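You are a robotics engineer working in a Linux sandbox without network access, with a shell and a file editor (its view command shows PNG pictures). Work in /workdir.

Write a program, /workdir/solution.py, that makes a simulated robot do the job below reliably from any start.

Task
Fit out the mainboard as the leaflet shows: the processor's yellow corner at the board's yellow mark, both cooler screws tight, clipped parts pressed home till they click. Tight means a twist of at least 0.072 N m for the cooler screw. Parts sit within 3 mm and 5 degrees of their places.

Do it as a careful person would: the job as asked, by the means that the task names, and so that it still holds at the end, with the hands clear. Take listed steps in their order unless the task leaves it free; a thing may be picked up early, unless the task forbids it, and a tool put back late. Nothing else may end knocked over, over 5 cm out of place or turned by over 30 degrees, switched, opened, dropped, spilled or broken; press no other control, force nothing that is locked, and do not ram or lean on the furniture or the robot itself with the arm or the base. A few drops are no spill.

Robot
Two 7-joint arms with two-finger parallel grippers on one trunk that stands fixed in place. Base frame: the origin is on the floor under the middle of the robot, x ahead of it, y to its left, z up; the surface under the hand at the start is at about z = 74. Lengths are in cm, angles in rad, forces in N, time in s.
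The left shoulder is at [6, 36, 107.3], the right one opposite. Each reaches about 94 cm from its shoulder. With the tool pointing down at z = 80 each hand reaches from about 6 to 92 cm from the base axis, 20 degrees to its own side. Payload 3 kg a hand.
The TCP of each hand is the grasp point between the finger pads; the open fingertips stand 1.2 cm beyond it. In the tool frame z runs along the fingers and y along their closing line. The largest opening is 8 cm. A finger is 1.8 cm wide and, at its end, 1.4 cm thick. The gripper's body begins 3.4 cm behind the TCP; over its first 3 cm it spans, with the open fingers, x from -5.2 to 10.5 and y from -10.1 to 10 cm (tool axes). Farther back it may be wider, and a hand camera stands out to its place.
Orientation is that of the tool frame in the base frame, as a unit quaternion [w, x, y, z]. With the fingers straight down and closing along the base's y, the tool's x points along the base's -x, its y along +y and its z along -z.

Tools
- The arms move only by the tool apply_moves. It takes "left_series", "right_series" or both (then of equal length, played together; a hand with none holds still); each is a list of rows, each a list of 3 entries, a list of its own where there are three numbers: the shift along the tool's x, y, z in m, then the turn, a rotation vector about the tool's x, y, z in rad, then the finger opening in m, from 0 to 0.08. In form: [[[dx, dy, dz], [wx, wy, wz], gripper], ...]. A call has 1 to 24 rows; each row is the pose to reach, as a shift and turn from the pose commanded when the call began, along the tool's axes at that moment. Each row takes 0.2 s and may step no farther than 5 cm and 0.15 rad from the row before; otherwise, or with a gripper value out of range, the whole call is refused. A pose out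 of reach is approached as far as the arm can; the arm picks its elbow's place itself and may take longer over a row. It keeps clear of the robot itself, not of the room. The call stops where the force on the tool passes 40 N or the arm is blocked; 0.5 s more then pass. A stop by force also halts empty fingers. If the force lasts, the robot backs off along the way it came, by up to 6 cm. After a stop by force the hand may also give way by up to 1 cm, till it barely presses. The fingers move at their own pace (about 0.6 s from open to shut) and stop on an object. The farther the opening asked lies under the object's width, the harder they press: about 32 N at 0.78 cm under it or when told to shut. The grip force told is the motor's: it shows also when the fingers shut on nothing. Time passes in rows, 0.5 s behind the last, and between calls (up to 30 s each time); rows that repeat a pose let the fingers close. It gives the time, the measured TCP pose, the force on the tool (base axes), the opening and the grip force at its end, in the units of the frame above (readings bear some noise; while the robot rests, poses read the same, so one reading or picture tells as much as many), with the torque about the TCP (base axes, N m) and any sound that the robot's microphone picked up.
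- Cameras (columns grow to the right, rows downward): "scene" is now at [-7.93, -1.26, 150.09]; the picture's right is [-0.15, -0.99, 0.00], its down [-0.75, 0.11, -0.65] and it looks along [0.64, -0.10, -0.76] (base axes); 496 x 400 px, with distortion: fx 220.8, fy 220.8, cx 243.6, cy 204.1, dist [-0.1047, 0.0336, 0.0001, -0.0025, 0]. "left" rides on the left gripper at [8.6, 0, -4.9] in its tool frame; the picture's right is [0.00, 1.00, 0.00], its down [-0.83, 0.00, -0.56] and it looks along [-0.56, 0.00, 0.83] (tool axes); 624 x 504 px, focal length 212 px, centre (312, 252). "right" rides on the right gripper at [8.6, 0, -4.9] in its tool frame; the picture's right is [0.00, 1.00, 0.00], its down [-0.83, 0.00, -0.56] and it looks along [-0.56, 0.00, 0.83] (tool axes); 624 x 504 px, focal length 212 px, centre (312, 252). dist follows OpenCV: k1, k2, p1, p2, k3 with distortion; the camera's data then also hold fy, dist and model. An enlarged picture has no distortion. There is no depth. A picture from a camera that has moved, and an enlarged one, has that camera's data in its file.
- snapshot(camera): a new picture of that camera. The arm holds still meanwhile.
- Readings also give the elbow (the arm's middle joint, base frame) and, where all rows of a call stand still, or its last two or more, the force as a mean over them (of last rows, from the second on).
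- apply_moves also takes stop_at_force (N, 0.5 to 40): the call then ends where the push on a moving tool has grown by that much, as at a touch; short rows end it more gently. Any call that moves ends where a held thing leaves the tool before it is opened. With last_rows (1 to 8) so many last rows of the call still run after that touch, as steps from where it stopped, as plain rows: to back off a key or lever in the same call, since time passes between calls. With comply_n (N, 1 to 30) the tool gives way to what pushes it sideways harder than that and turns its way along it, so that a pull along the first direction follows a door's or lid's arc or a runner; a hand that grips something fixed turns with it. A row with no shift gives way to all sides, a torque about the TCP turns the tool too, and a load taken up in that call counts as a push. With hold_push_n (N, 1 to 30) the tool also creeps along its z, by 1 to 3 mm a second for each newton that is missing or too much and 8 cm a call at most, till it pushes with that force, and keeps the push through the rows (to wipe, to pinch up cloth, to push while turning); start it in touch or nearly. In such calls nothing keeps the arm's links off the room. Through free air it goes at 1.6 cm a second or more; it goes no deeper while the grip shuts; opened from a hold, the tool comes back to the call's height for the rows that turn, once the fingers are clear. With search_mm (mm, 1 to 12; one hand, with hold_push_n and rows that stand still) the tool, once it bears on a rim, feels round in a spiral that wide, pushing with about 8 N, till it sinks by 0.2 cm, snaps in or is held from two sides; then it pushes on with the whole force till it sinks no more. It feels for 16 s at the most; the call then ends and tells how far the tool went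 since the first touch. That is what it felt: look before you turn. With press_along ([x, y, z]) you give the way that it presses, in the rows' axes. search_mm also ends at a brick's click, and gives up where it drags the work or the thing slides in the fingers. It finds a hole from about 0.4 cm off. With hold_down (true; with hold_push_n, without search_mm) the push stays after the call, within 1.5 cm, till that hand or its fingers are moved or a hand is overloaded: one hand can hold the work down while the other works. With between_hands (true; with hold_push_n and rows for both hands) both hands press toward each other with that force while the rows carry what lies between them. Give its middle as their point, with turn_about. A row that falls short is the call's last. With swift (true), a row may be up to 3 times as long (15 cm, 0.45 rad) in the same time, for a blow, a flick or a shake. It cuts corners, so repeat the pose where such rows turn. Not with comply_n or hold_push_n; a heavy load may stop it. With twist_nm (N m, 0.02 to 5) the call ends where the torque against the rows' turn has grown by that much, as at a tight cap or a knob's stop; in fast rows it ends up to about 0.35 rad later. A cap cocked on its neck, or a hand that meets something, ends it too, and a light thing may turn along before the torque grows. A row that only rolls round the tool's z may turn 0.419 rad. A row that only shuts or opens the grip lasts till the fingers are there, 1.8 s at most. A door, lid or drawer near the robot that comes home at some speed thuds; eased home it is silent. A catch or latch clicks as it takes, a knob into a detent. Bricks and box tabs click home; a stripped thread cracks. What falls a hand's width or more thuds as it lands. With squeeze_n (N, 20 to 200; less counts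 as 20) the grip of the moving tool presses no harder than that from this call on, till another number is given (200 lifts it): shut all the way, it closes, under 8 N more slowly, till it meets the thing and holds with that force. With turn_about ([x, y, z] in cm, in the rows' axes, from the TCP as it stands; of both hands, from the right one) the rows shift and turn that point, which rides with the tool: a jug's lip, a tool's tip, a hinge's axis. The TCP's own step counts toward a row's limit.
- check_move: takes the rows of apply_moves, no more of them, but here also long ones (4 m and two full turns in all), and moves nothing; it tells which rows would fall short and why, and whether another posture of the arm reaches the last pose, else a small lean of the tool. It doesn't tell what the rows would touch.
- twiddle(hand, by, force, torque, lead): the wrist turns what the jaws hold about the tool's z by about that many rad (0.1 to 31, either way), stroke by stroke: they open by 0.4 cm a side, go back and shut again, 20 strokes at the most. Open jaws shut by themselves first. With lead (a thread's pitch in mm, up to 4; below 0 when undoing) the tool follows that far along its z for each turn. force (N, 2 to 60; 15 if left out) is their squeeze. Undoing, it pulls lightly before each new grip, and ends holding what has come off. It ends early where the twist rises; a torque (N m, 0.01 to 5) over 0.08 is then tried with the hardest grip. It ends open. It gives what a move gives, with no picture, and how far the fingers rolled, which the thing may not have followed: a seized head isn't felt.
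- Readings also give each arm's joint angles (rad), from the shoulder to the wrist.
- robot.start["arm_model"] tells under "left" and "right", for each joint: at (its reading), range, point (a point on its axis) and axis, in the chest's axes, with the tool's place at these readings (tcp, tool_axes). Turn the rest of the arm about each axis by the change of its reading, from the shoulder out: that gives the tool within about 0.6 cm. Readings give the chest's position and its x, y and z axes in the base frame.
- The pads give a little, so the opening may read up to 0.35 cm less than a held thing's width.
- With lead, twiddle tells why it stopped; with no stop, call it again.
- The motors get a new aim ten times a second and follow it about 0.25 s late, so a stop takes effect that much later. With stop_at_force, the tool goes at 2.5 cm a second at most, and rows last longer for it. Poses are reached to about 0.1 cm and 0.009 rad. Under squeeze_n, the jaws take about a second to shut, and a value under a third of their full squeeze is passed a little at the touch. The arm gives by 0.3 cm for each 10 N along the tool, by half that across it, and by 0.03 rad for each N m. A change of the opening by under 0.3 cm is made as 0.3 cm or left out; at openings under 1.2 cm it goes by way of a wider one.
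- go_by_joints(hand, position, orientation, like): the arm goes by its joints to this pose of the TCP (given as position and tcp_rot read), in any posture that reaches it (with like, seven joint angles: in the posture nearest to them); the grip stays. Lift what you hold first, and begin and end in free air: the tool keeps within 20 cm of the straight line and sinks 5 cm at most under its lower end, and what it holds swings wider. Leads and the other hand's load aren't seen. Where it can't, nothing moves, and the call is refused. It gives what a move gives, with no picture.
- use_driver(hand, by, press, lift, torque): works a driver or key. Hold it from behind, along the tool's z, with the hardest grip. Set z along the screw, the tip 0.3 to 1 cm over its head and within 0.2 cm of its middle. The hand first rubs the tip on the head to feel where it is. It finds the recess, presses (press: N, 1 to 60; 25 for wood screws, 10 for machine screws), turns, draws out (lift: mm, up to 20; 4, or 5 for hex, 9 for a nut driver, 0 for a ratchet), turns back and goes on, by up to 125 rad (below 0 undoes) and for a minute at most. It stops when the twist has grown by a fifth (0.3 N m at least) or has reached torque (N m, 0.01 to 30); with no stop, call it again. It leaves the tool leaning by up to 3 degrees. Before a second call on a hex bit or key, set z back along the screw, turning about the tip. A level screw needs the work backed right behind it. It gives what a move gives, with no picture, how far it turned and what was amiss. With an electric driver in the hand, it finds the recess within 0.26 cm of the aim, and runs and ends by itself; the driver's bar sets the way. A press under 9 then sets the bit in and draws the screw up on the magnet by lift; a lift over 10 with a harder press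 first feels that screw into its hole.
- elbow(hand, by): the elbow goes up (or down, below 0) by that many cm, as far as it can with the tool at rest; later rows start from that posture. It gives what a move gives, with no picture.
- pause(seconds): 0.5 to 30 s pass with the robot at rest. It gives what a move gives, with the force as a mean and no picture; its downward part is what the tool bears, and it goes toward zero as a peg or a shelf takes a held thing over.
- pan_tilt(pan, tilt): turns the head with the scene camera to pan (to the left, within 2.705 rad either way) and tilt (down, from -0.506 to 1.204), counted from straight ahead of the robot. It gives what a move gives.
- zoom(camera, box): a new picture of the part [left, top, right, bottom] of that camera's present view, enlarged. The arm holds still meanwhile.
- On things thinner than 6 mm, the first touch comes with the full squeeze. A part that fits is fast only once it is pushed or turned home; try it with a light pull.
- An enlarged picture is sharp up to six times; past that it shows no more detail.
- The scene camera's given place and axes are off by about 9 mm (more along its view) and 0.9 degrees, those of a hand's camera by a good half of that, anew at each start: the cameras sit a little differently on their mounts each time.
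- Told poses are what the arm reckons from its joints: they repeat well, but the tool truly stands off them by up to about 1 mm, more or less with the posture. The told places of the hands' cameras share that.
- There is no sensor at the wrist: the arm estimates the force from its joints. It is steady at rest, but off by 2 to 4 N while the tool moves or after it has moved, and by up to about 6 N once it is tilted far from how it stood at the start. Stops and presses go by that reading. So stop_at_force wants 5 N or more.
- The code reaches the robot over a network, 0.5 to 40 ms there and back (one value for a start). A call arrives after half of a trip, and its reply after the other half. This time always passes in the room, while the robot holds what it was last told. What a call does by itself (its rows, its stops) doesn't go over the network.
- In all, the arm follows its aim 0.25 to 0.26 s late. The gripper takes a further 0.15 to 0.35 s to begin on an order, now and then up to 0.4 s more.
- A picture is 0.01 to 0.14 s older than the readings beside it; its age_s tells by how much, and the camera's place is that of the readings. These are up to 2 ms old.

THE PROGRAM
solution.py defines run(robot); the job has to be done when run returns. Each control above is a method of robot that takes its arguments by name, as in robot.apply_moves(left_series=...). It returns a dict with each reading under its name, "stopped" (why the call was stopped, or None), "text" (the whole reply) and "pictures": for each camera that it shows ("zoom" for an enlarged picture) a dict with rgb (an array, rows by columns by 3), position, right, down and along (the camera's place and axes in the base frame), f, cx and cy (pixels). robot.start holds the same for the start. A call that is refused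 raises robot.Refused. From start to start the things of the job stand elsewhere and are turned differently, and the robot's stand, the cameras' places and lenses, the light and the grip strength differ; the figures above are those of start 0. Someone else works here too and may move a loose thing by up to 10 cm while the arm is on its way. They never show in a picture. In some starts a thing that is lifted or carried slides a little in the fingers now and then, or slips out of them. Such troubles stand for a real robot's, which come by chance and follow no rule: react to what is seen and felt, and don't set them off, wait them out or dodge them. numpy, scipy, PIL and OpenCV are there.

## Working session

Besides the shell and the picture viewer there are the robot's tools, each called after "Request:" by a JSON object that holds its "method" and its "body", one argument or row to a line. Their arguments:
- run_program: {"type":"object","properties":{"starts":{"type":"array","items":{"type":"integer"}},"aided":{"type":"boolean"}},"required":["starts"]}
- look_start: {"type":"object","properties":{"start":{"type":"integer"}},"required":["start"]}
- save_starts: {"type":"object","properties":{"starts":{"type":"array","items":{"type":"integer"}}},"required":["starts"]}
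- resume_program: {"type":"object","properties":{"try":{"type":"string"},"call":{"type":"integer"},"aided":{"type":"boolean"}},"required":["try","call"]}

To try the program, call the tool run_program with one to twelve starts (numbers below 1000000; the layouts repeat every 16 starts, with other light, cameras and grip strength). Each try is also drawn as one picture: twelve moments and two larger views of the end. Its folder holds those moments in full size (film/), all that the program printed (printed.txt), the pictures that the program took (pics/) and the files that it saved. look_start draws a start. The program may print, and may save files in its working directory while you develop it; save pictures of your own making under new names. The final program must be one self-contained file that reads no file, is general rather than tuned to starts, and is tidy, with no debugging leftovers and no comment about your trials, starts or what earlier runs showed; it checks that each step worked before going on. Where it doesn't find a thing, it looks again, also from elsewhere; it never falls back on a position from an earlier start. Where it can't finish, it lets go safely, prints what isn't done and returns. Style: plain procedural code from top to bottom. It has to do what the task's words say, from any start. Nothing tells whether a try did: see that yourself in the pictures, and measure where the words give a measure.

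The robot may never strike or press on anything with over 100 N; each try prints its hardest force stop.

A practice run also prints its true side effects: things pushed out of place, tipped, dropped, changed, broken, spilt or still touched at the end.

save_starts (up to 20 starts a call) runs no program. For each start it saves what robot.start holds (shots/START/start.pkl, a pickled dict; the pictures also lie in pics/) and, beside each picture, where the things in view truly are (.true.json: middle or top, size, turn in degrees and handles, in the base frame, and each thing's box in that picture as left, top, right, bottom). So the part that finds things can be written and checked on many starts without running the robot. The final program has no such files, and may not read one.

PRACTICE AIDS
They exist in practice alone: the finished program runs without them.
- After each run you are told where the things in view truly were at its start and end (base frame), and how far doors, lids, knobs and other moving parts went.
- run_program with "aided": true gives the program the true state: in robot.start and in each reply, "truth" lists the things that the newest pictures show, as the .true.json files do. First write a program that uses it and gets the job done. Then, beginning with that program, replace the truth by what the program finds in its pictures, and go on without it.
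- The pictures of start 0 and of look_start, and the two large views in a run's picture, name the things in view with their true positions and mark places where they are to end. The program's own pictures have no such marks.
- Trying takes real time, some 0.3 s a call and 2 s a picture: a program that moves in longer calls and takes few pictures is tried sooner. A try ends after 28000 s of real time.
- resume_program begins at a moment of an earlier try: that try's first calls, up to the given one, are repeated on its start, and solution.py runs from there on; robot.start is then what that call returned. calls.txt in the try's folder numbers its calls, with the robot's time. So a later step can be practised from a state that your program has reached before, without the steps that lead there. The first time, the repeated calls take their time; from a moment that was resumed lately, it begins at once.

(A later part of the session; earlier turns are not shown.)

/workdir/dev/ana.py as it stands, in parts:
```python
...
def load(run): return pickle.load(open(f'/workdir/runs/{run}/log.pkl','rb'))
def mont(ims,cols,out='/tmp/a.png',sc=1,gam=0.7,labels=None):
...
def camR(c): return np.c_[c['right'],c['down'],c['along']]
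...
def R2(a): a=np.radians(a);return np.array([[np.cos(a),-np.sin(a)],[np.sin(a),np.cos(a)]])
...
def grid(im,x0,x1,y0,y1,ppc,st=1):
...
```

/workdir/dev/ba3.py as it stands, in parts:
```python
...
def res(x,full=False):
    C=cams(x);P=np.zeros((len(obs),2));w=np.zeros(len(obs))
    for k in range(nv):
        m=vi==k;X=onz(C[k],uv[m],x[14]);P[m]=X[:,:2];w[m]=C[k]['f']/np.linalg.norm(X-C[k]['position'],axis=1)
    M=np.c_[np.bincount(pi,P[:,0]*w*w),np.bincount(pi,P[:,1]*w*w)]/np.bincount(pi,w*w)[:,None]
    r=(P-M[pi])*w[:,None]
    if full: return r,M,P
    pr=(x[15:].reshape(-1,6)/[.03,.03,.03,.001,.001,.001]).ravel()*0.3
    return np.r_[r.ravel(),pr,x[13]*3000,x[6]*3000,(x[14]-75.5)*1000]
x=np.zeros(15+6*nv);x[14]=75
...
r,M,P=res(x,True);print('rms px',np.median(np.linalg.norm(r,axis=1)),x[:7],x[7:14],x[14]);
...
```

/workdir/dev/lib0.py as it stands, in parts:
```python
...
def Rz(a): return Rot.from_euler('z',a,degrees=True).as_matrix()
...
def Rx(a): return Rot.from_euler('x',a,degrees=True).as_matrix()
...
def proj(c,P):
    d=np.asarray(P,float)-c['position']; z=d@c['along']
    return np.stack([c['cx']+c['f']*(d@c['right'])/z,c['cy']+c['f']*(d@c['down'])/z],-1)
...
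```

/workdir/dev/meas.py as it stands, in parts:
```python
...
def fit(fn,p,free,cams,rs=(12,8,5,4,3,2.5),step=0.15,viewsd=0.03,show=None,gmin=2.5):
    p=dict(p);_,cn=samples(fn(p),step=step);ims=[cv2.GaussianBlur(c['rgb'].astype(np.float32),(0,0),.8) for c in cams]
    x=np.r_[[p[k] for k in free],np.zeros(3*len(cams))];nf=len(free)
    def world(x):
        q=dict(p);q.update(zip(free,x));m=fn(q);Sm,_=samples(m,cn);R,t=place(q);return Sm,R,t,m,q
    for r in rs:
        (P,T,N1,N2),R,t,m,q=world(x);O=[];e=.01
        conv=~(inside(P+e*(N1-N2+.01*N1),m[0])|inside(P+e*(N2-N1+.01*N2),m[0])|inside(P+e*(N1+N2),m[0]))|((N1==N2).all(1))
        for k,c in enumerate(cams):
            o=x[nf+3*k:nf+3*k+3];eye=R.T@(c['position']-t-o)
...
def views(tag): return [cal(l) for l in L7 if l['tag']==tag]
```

View /tmp/a.png

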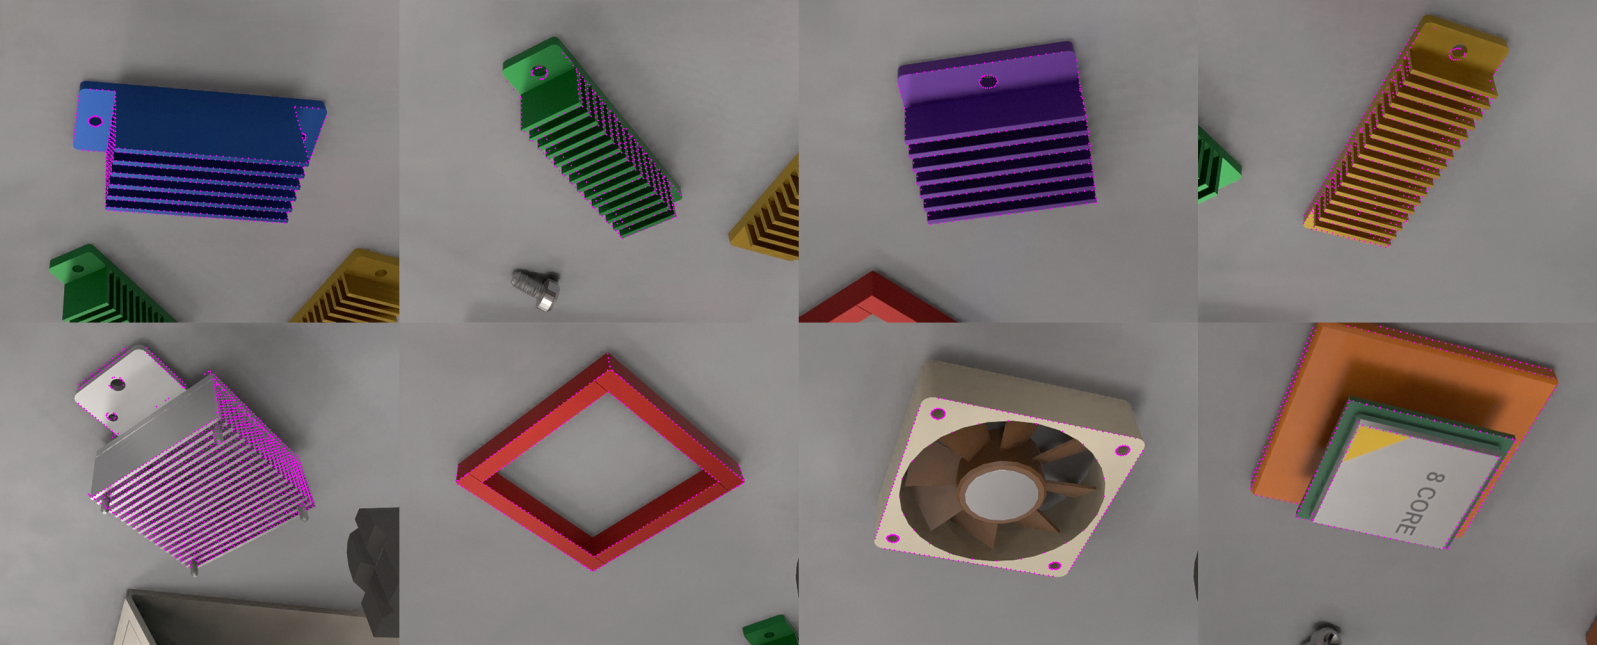

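```bash
cd /workdir/dev; sed -i 's/(x\[14\]-75.5)/(x[14]-75.6)/' ba3.py; python3 ba3.py | tail -2 | head -1; cat >> meas.py <<'E'
def orthoP(c,t,R,ax,ay,off,x0,x1,y0,y1,ppc):
    xs=np.arange(x0,x1,1/ppc)+.5/ppc;ys=np.arange(y1,y0,-1/ppc)-.5/ppc
    X,Y=np.meshgrid(xs,ys);P=np.zeros(X.shape+(3,));P[...,ax]=X;P[...,ay]=Y;P[...,3-ax-ay]=off
    uv=proj(c,P@R.T+t).astype(np.float32)-.5
    im=cv2.remap(c['rgb'],uv[...,0],uv[...,1],cv2.INTER_CUBIC)
    return grid((255*(im/255)**.7).astype(np.uint8),x0,x1,y0,y1,ppc)
E
python3 - <<'E'
exec(open('/workdir/dev/meas.py').read())
ims=[]
M=views('mem');t=np.array([48.7,-44.0,74.6]);R=Rz(-171)
ims.append(orthoP(M[1],t,R,1,2,.3,-7.5,7.5,-1,5,50));ims.append(orthoP(M[0],t,R,1,0,3.5,-7.5,7.5,-3,3,50))
M=views('net');t=np.array([59.1,-43.0,74.6]);R=Rz(-81)
ims.append(orthoP(M[1],t,R,0,2,-.0,-7.5,7.5,-.5,6.5,50));ims.append(orthoP(M[0],t,R,0,1,5.5,-7.5,7.5,-3,3,50))
M=views('video');t=np.array([64.0,-52.2,75.6]);R=Rz(-22)@Rx(94)
for k in (1,2): ims.append(orthoP(M[k],t,R,0,2,.9,-8.5,8.5,-4,4,44))
mont(ims,2,gam=1)
E
```

```text
rms px 0.05896554459760115 [-0.0712  0.288  -0.3881  0.0053  0.0031  0.002  -0.    ] [-0.1198 -0.1271  0.643  -0.0001  0.0011  0.0045 -0.    ] 75.59999998568325
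```

View /tmp/a.png

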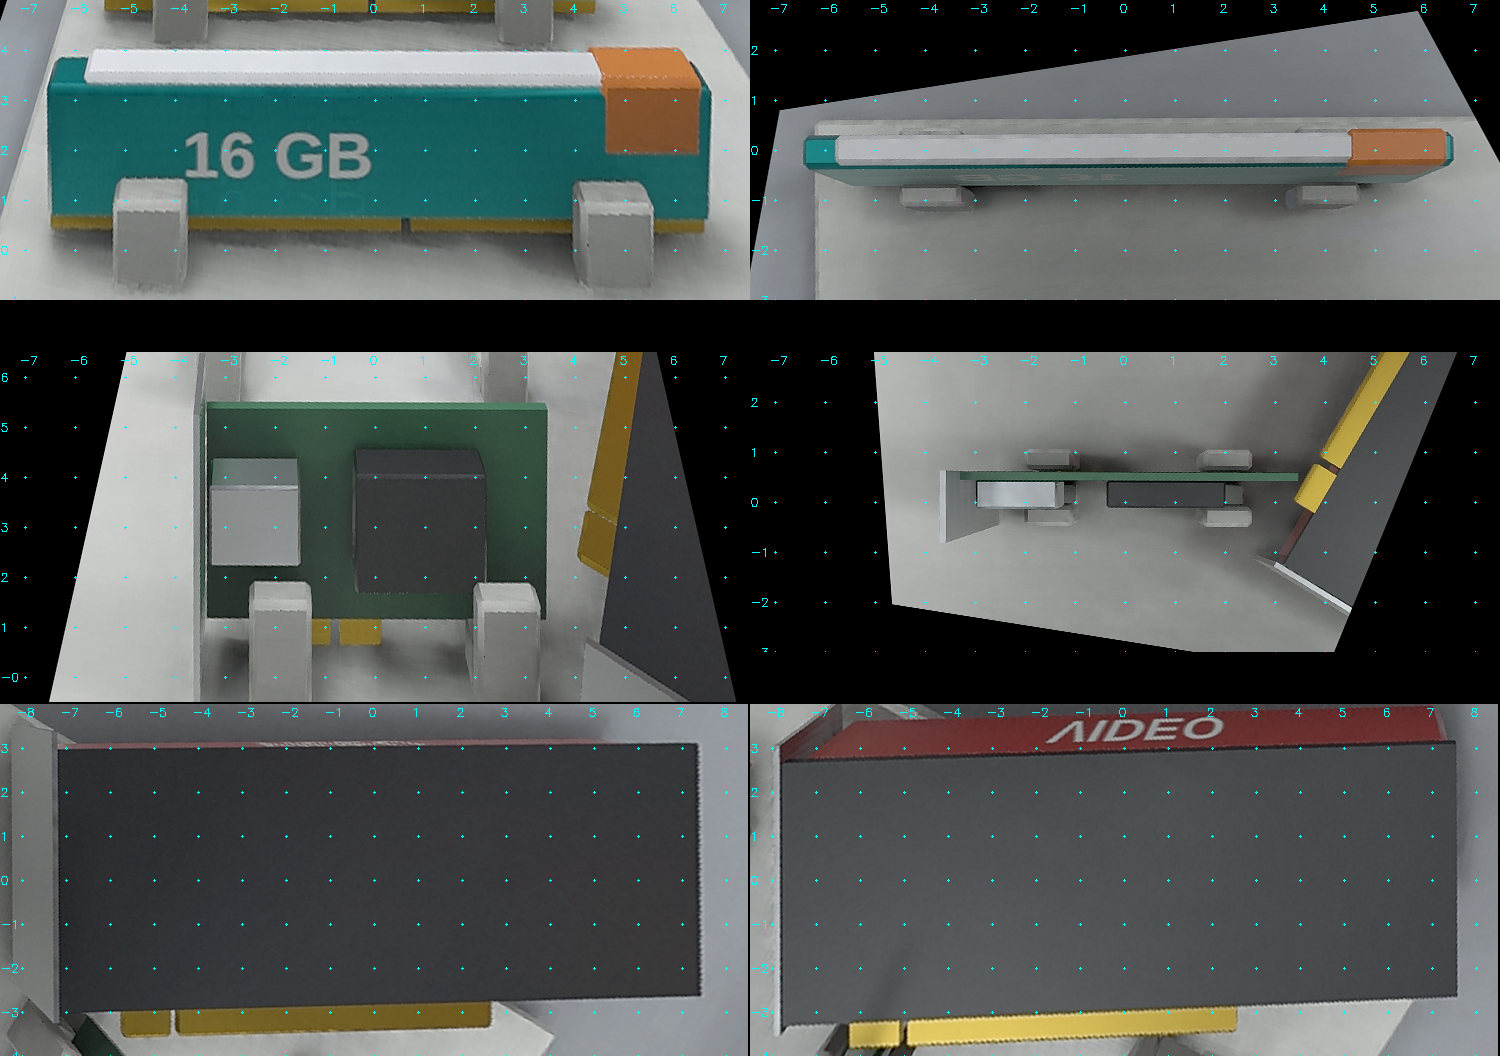

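```bash
cd /workdir/dev; cat > mcards.py <<'E'
exec(open('/workdir/dev/meas.py').read())
show=[]
def go(tag,fn,p,pose,free,rs=(10,8,5,4,3,2.5),V=None,**kw):
    print(tag,end=' ');s=[];V=V or views(tag)
    p=fit(fn,p,pose,V,rs=(14,10,8,6,4),viewsd=.02)
    q=fit(fn,p,pose+free,V,show=s,rs=rs,viewsd=.02,**kw);show.extend(s);return q
def mem(p):
    return [[-.07,-p['gl'],p['g0'],.07,p['gl'],p['b0']+.01],[-p['bw'],-p['bl'],p['b0'],p['bw'],p['bl'],p['b1'],.15],[-p['ww'],p['w0'],p['b1']-.01,p['ww'],p['o0']+.01,p['w1']],[-p['ow'],p['o0'],p['oz'],p['ow'],p['o1'],p['ot']]],[]
pm=dict(Z=74.6,yaw=-171,gl=6.6,g0=0,b0=.75,bw=.32,bl=6.65,b1=3.25,ww=.28,w0=-5.8,o0=4.6,w1=3.5,ow=.35,oz=1.9,o1=6.5,ot=3.52)
go('mem',mem,dict(pm,X=48.7,Y=-44),['X','Y','yaw','ry'],['gl','g0','b0','bw','bl','b1','ww','w0','o0','w1','ow','oz','o1','ot'])
def net(p):
    return [[p['g0'],-.07,p['gz'],p['g1'],.07,p['p0']+.01],[p['b1']-.01,-p['pt'],p['p0'],3.55,p['pt'],p['p1']],[p['b0'],p['by0'],p['bz0'],p['b1'],p['by1'],p['bz1']],[p['c0'],p['cy'],p['cz0'],p['c1'],0,p['cz1']],[p['s0'],p['sy'],p['sz0'],p['s1'],0,p['sz1']]],[]
c=np.array([59.1,-43])+R2(-81)@[0,.55]
go('net',net,dict(X=c[0],Y=c[1],Z=74.6,yaw=-81,g0=-2.05,g1=.15,gz=0,p0=.7,p1=5.,pt=.08,b0=-3.6,b1=-3.5,by0=-1.3,by1=.08,bz0=.3,bz1=6,c0=-.4,c1=2.2,cy=-.7,cz0=1.8,cz1=4.2,s0=-3.3,s1=-1.5,sy=-.7,sz0=2.3,sz1=3.9),['X','Y','yaw','rx'],['g0','g1','gz','p0','p1','pt','b0','b1','by0','by1','bz0','bz1','c0','c1','cy','cz0','cz1','s0','s1','sy','sz0','sz1'],rs=(22,16,12,8,5,4,3,2.5))
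def vid(p):
    return [[p['g0'],-.07,p['gz'],p['g1'],.07,p['p0']+.01],[p['b1']-.01,-.08,p['p0'],7.6,.08,3.1],[p['b0'],p['by0'],p['bz0'],p['b1'],p['by1'],p['bz1']],[p['s0'],p['sy'],p['sz0'],p['s1'],0,p['sz1']]],[]
c=np.array([64,-52.2,75.6])+Rz(-22)@Rx(94)@[0,.95,0]
go('video',vid,dict(X=c[0],Y=c[1],Z=c[2],yaw=-21,rx=94,ry=2,g0=-5.9,g1=2.6,gz=-3.4,p0=-2.75,b0=-7.6,b1=-7.5,by0=-2,by1=.08,bz0=-3.1,bz1=3.4,s0=-7.3,s1=7.5,sy=-1.9,sz0=-2.4,sz1=3),['X','Y','Z','yaw','rx','ry'],['g0','g1','gz','p0','b0','b1','by0','by1','bz0','bz1','s0','s1','sy','sz0','sz1'],rs=(16,12,8,5,4,3,2.5))
mont(show,3,sc=.75,gam=.8)
E
time python3 mcards.py
```

```text
mem Traceback (most recent call last):
  File "/workdir/dev/mcards.py", line 10, in <module>
    go('mem',mem,dict(pm,X=48.7,Y=-44),['X','Y','yaw','ry'],['gl','g0','b0','bw','bl','b1','ww','w0','o0','w1','ow','oz','o1','ot'])
    ~~^^^^^^^^^^^^^^^^^^^^^^^^^^^^^^^^^^^^^^^^^^^^^^^^^^^^^^^^^^^^^^^^^^^^^^^^^^^^^^^^^^^^^^^^^^^^^^^^^^^^^^^^^^^^^^^^^^^^^^^^^^^^^^
  File "/workdir/dev/mcards.py", line 5, in go
    p=fit(fn,p,pose,V,rs=(14,10,8,6,4),viewsd=.02)
  File "<string>", line 39, in fit
KeyError: 'ry'

real	0m0.488s
user	0m0.600s
sys	0m0.081s
```

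View /tmp/a.png

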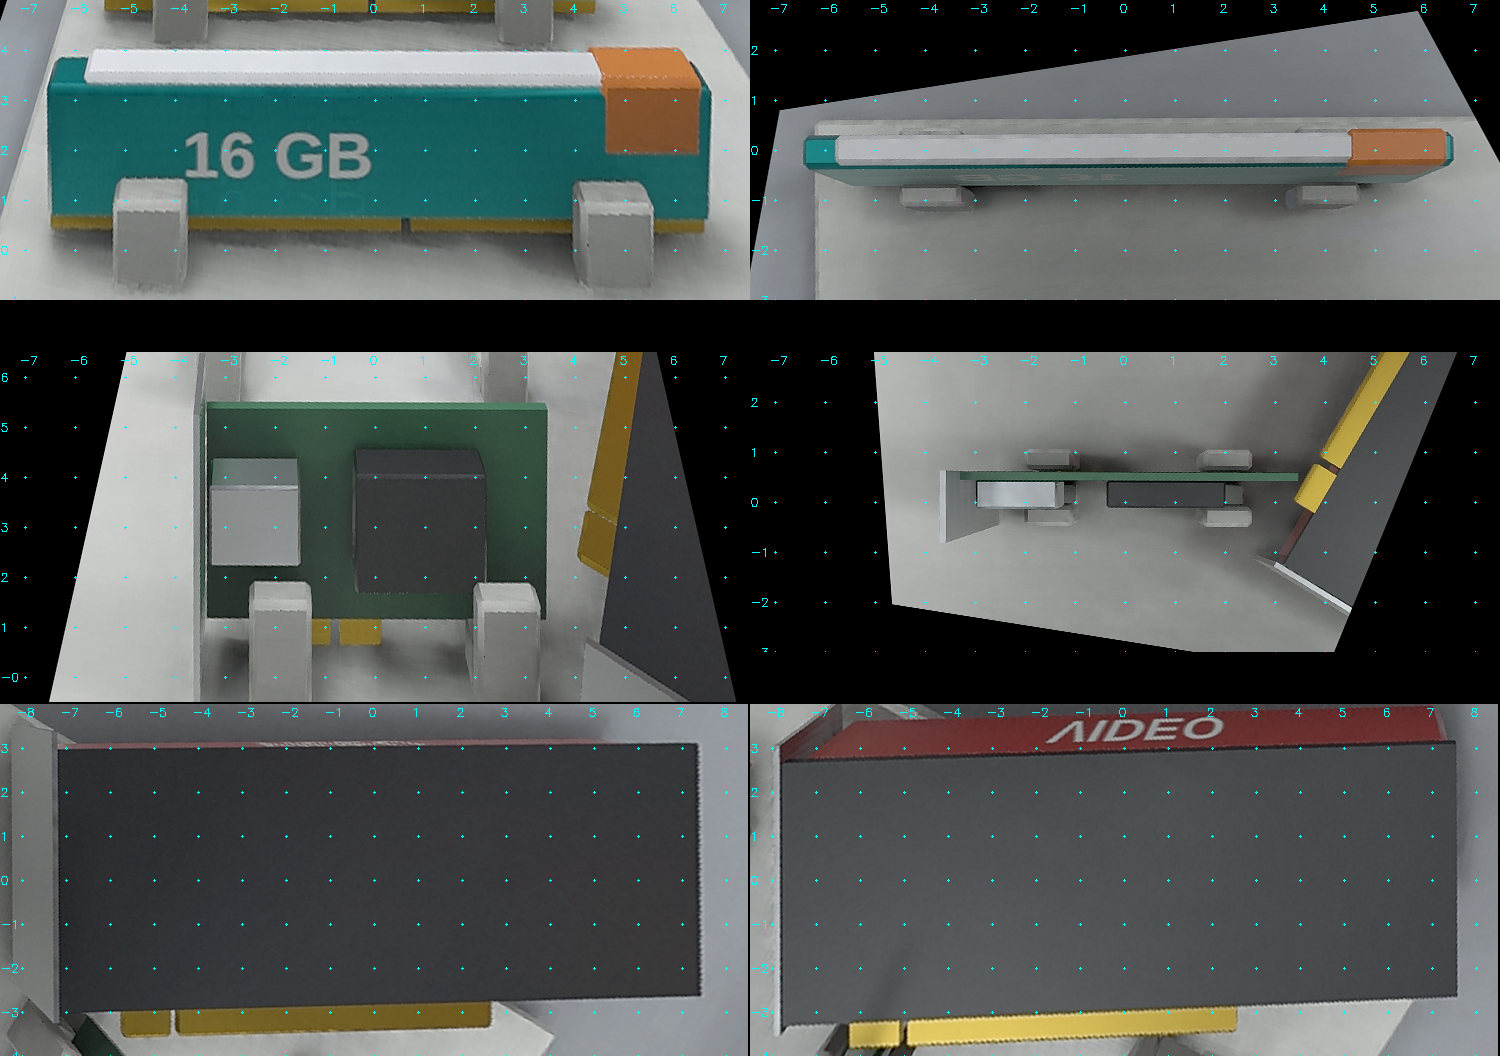

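```bash
cd /workdir/dev; sed -i "s/    p=dict(p);_,cn=samples/    p=dict(dict(rx=0,ry=0),**p);_,cn=samples/" meas.py; python3 mcards.py
```

```text
mem {'X': 48.785, 'Y': -44.007, 'yaw': -171.267, 'ry': 2.251} med 0.8 off 0.022
{'X': 48.794, 'Y': -44.051, 'yaw': -171.318, 'ry': 2.068, 'gl': 6.662, 'g0': -0.035, 'b0': 0.58, 'bw': 0.304, 'bl': 6.555, 'b1': 3.363, 'ww': 0.304, 'w0': -5.903, 'o0': 4.498, 'w1': 3.363, 'ow': 0.364, 'oz': 2.042, 'o1': 6.508, 'ot': 3.407} med 0.12 off 0.009
net {'X': 59.699, 'Y': -42.947, 'yaw': -81.274, 'rx': 0.896} med 0.39 off 0.014
{'X': 59.71, 'Y': -42.958, 'yaw': -81.288, 'rx': 0.94, 'g0': -2.581, 'g1': 0.158, 'gz': 0.011, 'p0': 0.564, 'p1': 4.968, 'pt': 0.082, 'b0': -3.617, 'b1': -3.495, 'by0': -1.302, 'by1': 0.1, 'bz0': 0.461, 'bz1': 6.026, 'c0': -0.463, 'c1': 2.118, 'cy': -0.68, 'cz0': 1.278, 'cz1': 4.216, 's0': -3.406, 's1': -1.598, 'sy': -0.675, 'sz0': 2.347, 'sz1': 3.966} med 0.19 off 0.007
video {'X': 64.093, 'Y': -52.251, 'Z': 76.522, 'yaw': -22.058, 'rx': 94.131, 'ry': 2.341} med 0.6 off 0.019
{'X': 63.976, 'Y': -52.214, 'Z': 76.621, 'yaw': -22.067, 'rx': 94.915, 'ry': 2.397, 'g0': -5.945, 'g1': 2.576, 'gz': -3.224, 'p0': -2.685, 'b0': -7.396, 'b1': -7.396, 'by0': -2.209, 'by1': 0.081, 'bz0': -3.03, 'bz1': 3.511, 's0': -7.131, 's1': 7.327, 'sy': -1.934, 'sz0': -2.4, 'sz1': 2.884} med 0.26 off 0.006
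```

```bash
cd /workdir; ls dev runs
```

```text
dev:
ana.py
ba.py
ba0.pkl
ba2.py
ba3.py
base.pkl
e1.py
lib0.py
mboard.py
mcards.py
meas.py
mont.py
mparts.py

runs:
002_start1
003_start0
004_start0
005_start0
007_start0
008_start0
008_start1
009_start10
009_start5
```

View /tmp/a.png

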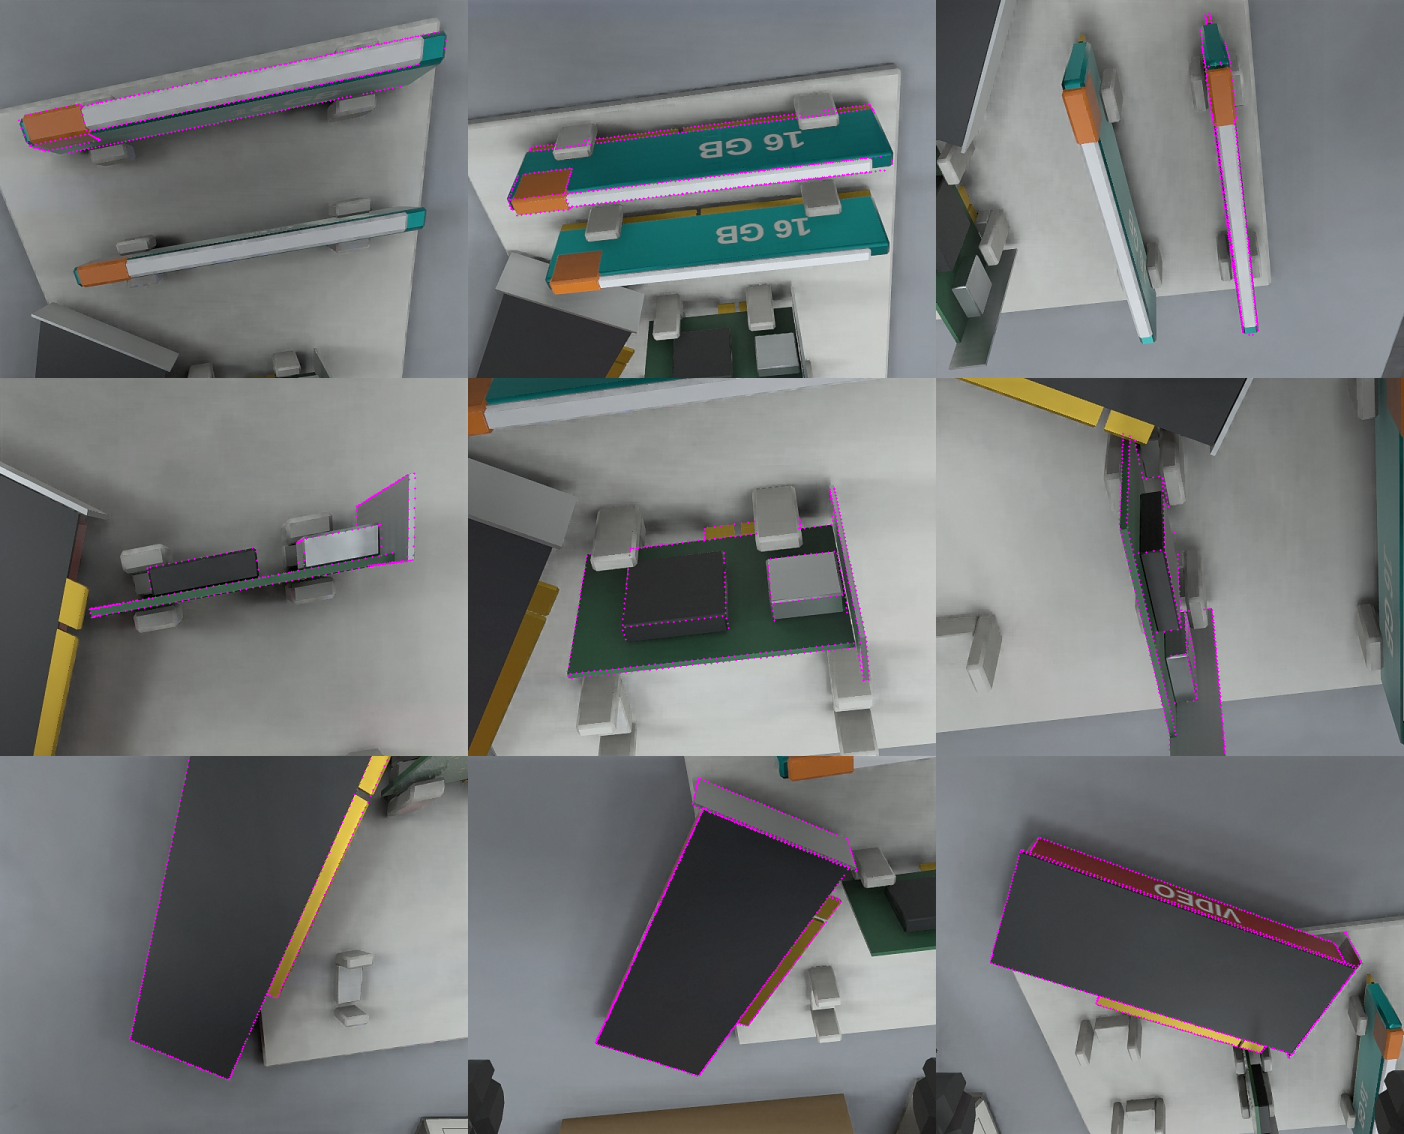

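```bash
cd /workdir
python3 - <<'E'
exec(open('/workdir/dev/ana.py').read())
np.set_printoptions(precision=4,suppress=True,linewidth=150)
for run in ('007_start0','008_start1'):
  L=load(run)
  for h in ('left','right'):
    M=[]
    for l in L:
        if l['hand']==h:
            p,R=l['pose'];c=l['cam'];M.append(np.r_[R.T@(c['position']-p),Rot.from_matrix(R.T@camR(c)).as_rotvec()])
    print(run,h,np.mean(M,0),np.std(M,0))
E
```

```text
007_start0 left [ 8.6084  0.0003 -4.8982 -0.4684 -0.4679  1.5194] [0.0188 0.0195 0.0175 0.0009 0.0012 0.0007]
007_start0 right [ 8.6563  0.0265 -4.7547 -0.4674 -0.4683  1.5193] [0.0434 0.0518 0.02   0.0012 0.0008 0.0008]
008_start1 left [ 8.6648  0.0201 -4.8629 -0.4681 -0.4676  1.5209] [0.0197 0.0233 0.0152 0.0012 0.001  0.0005]
008_start1 right [ 8.6672  0.1069 -4.7447 -0.4682 -0.4686  1.52  ] [0.1051 0.0797 0.0446 0.0009 0.0013 0.001 ]
```

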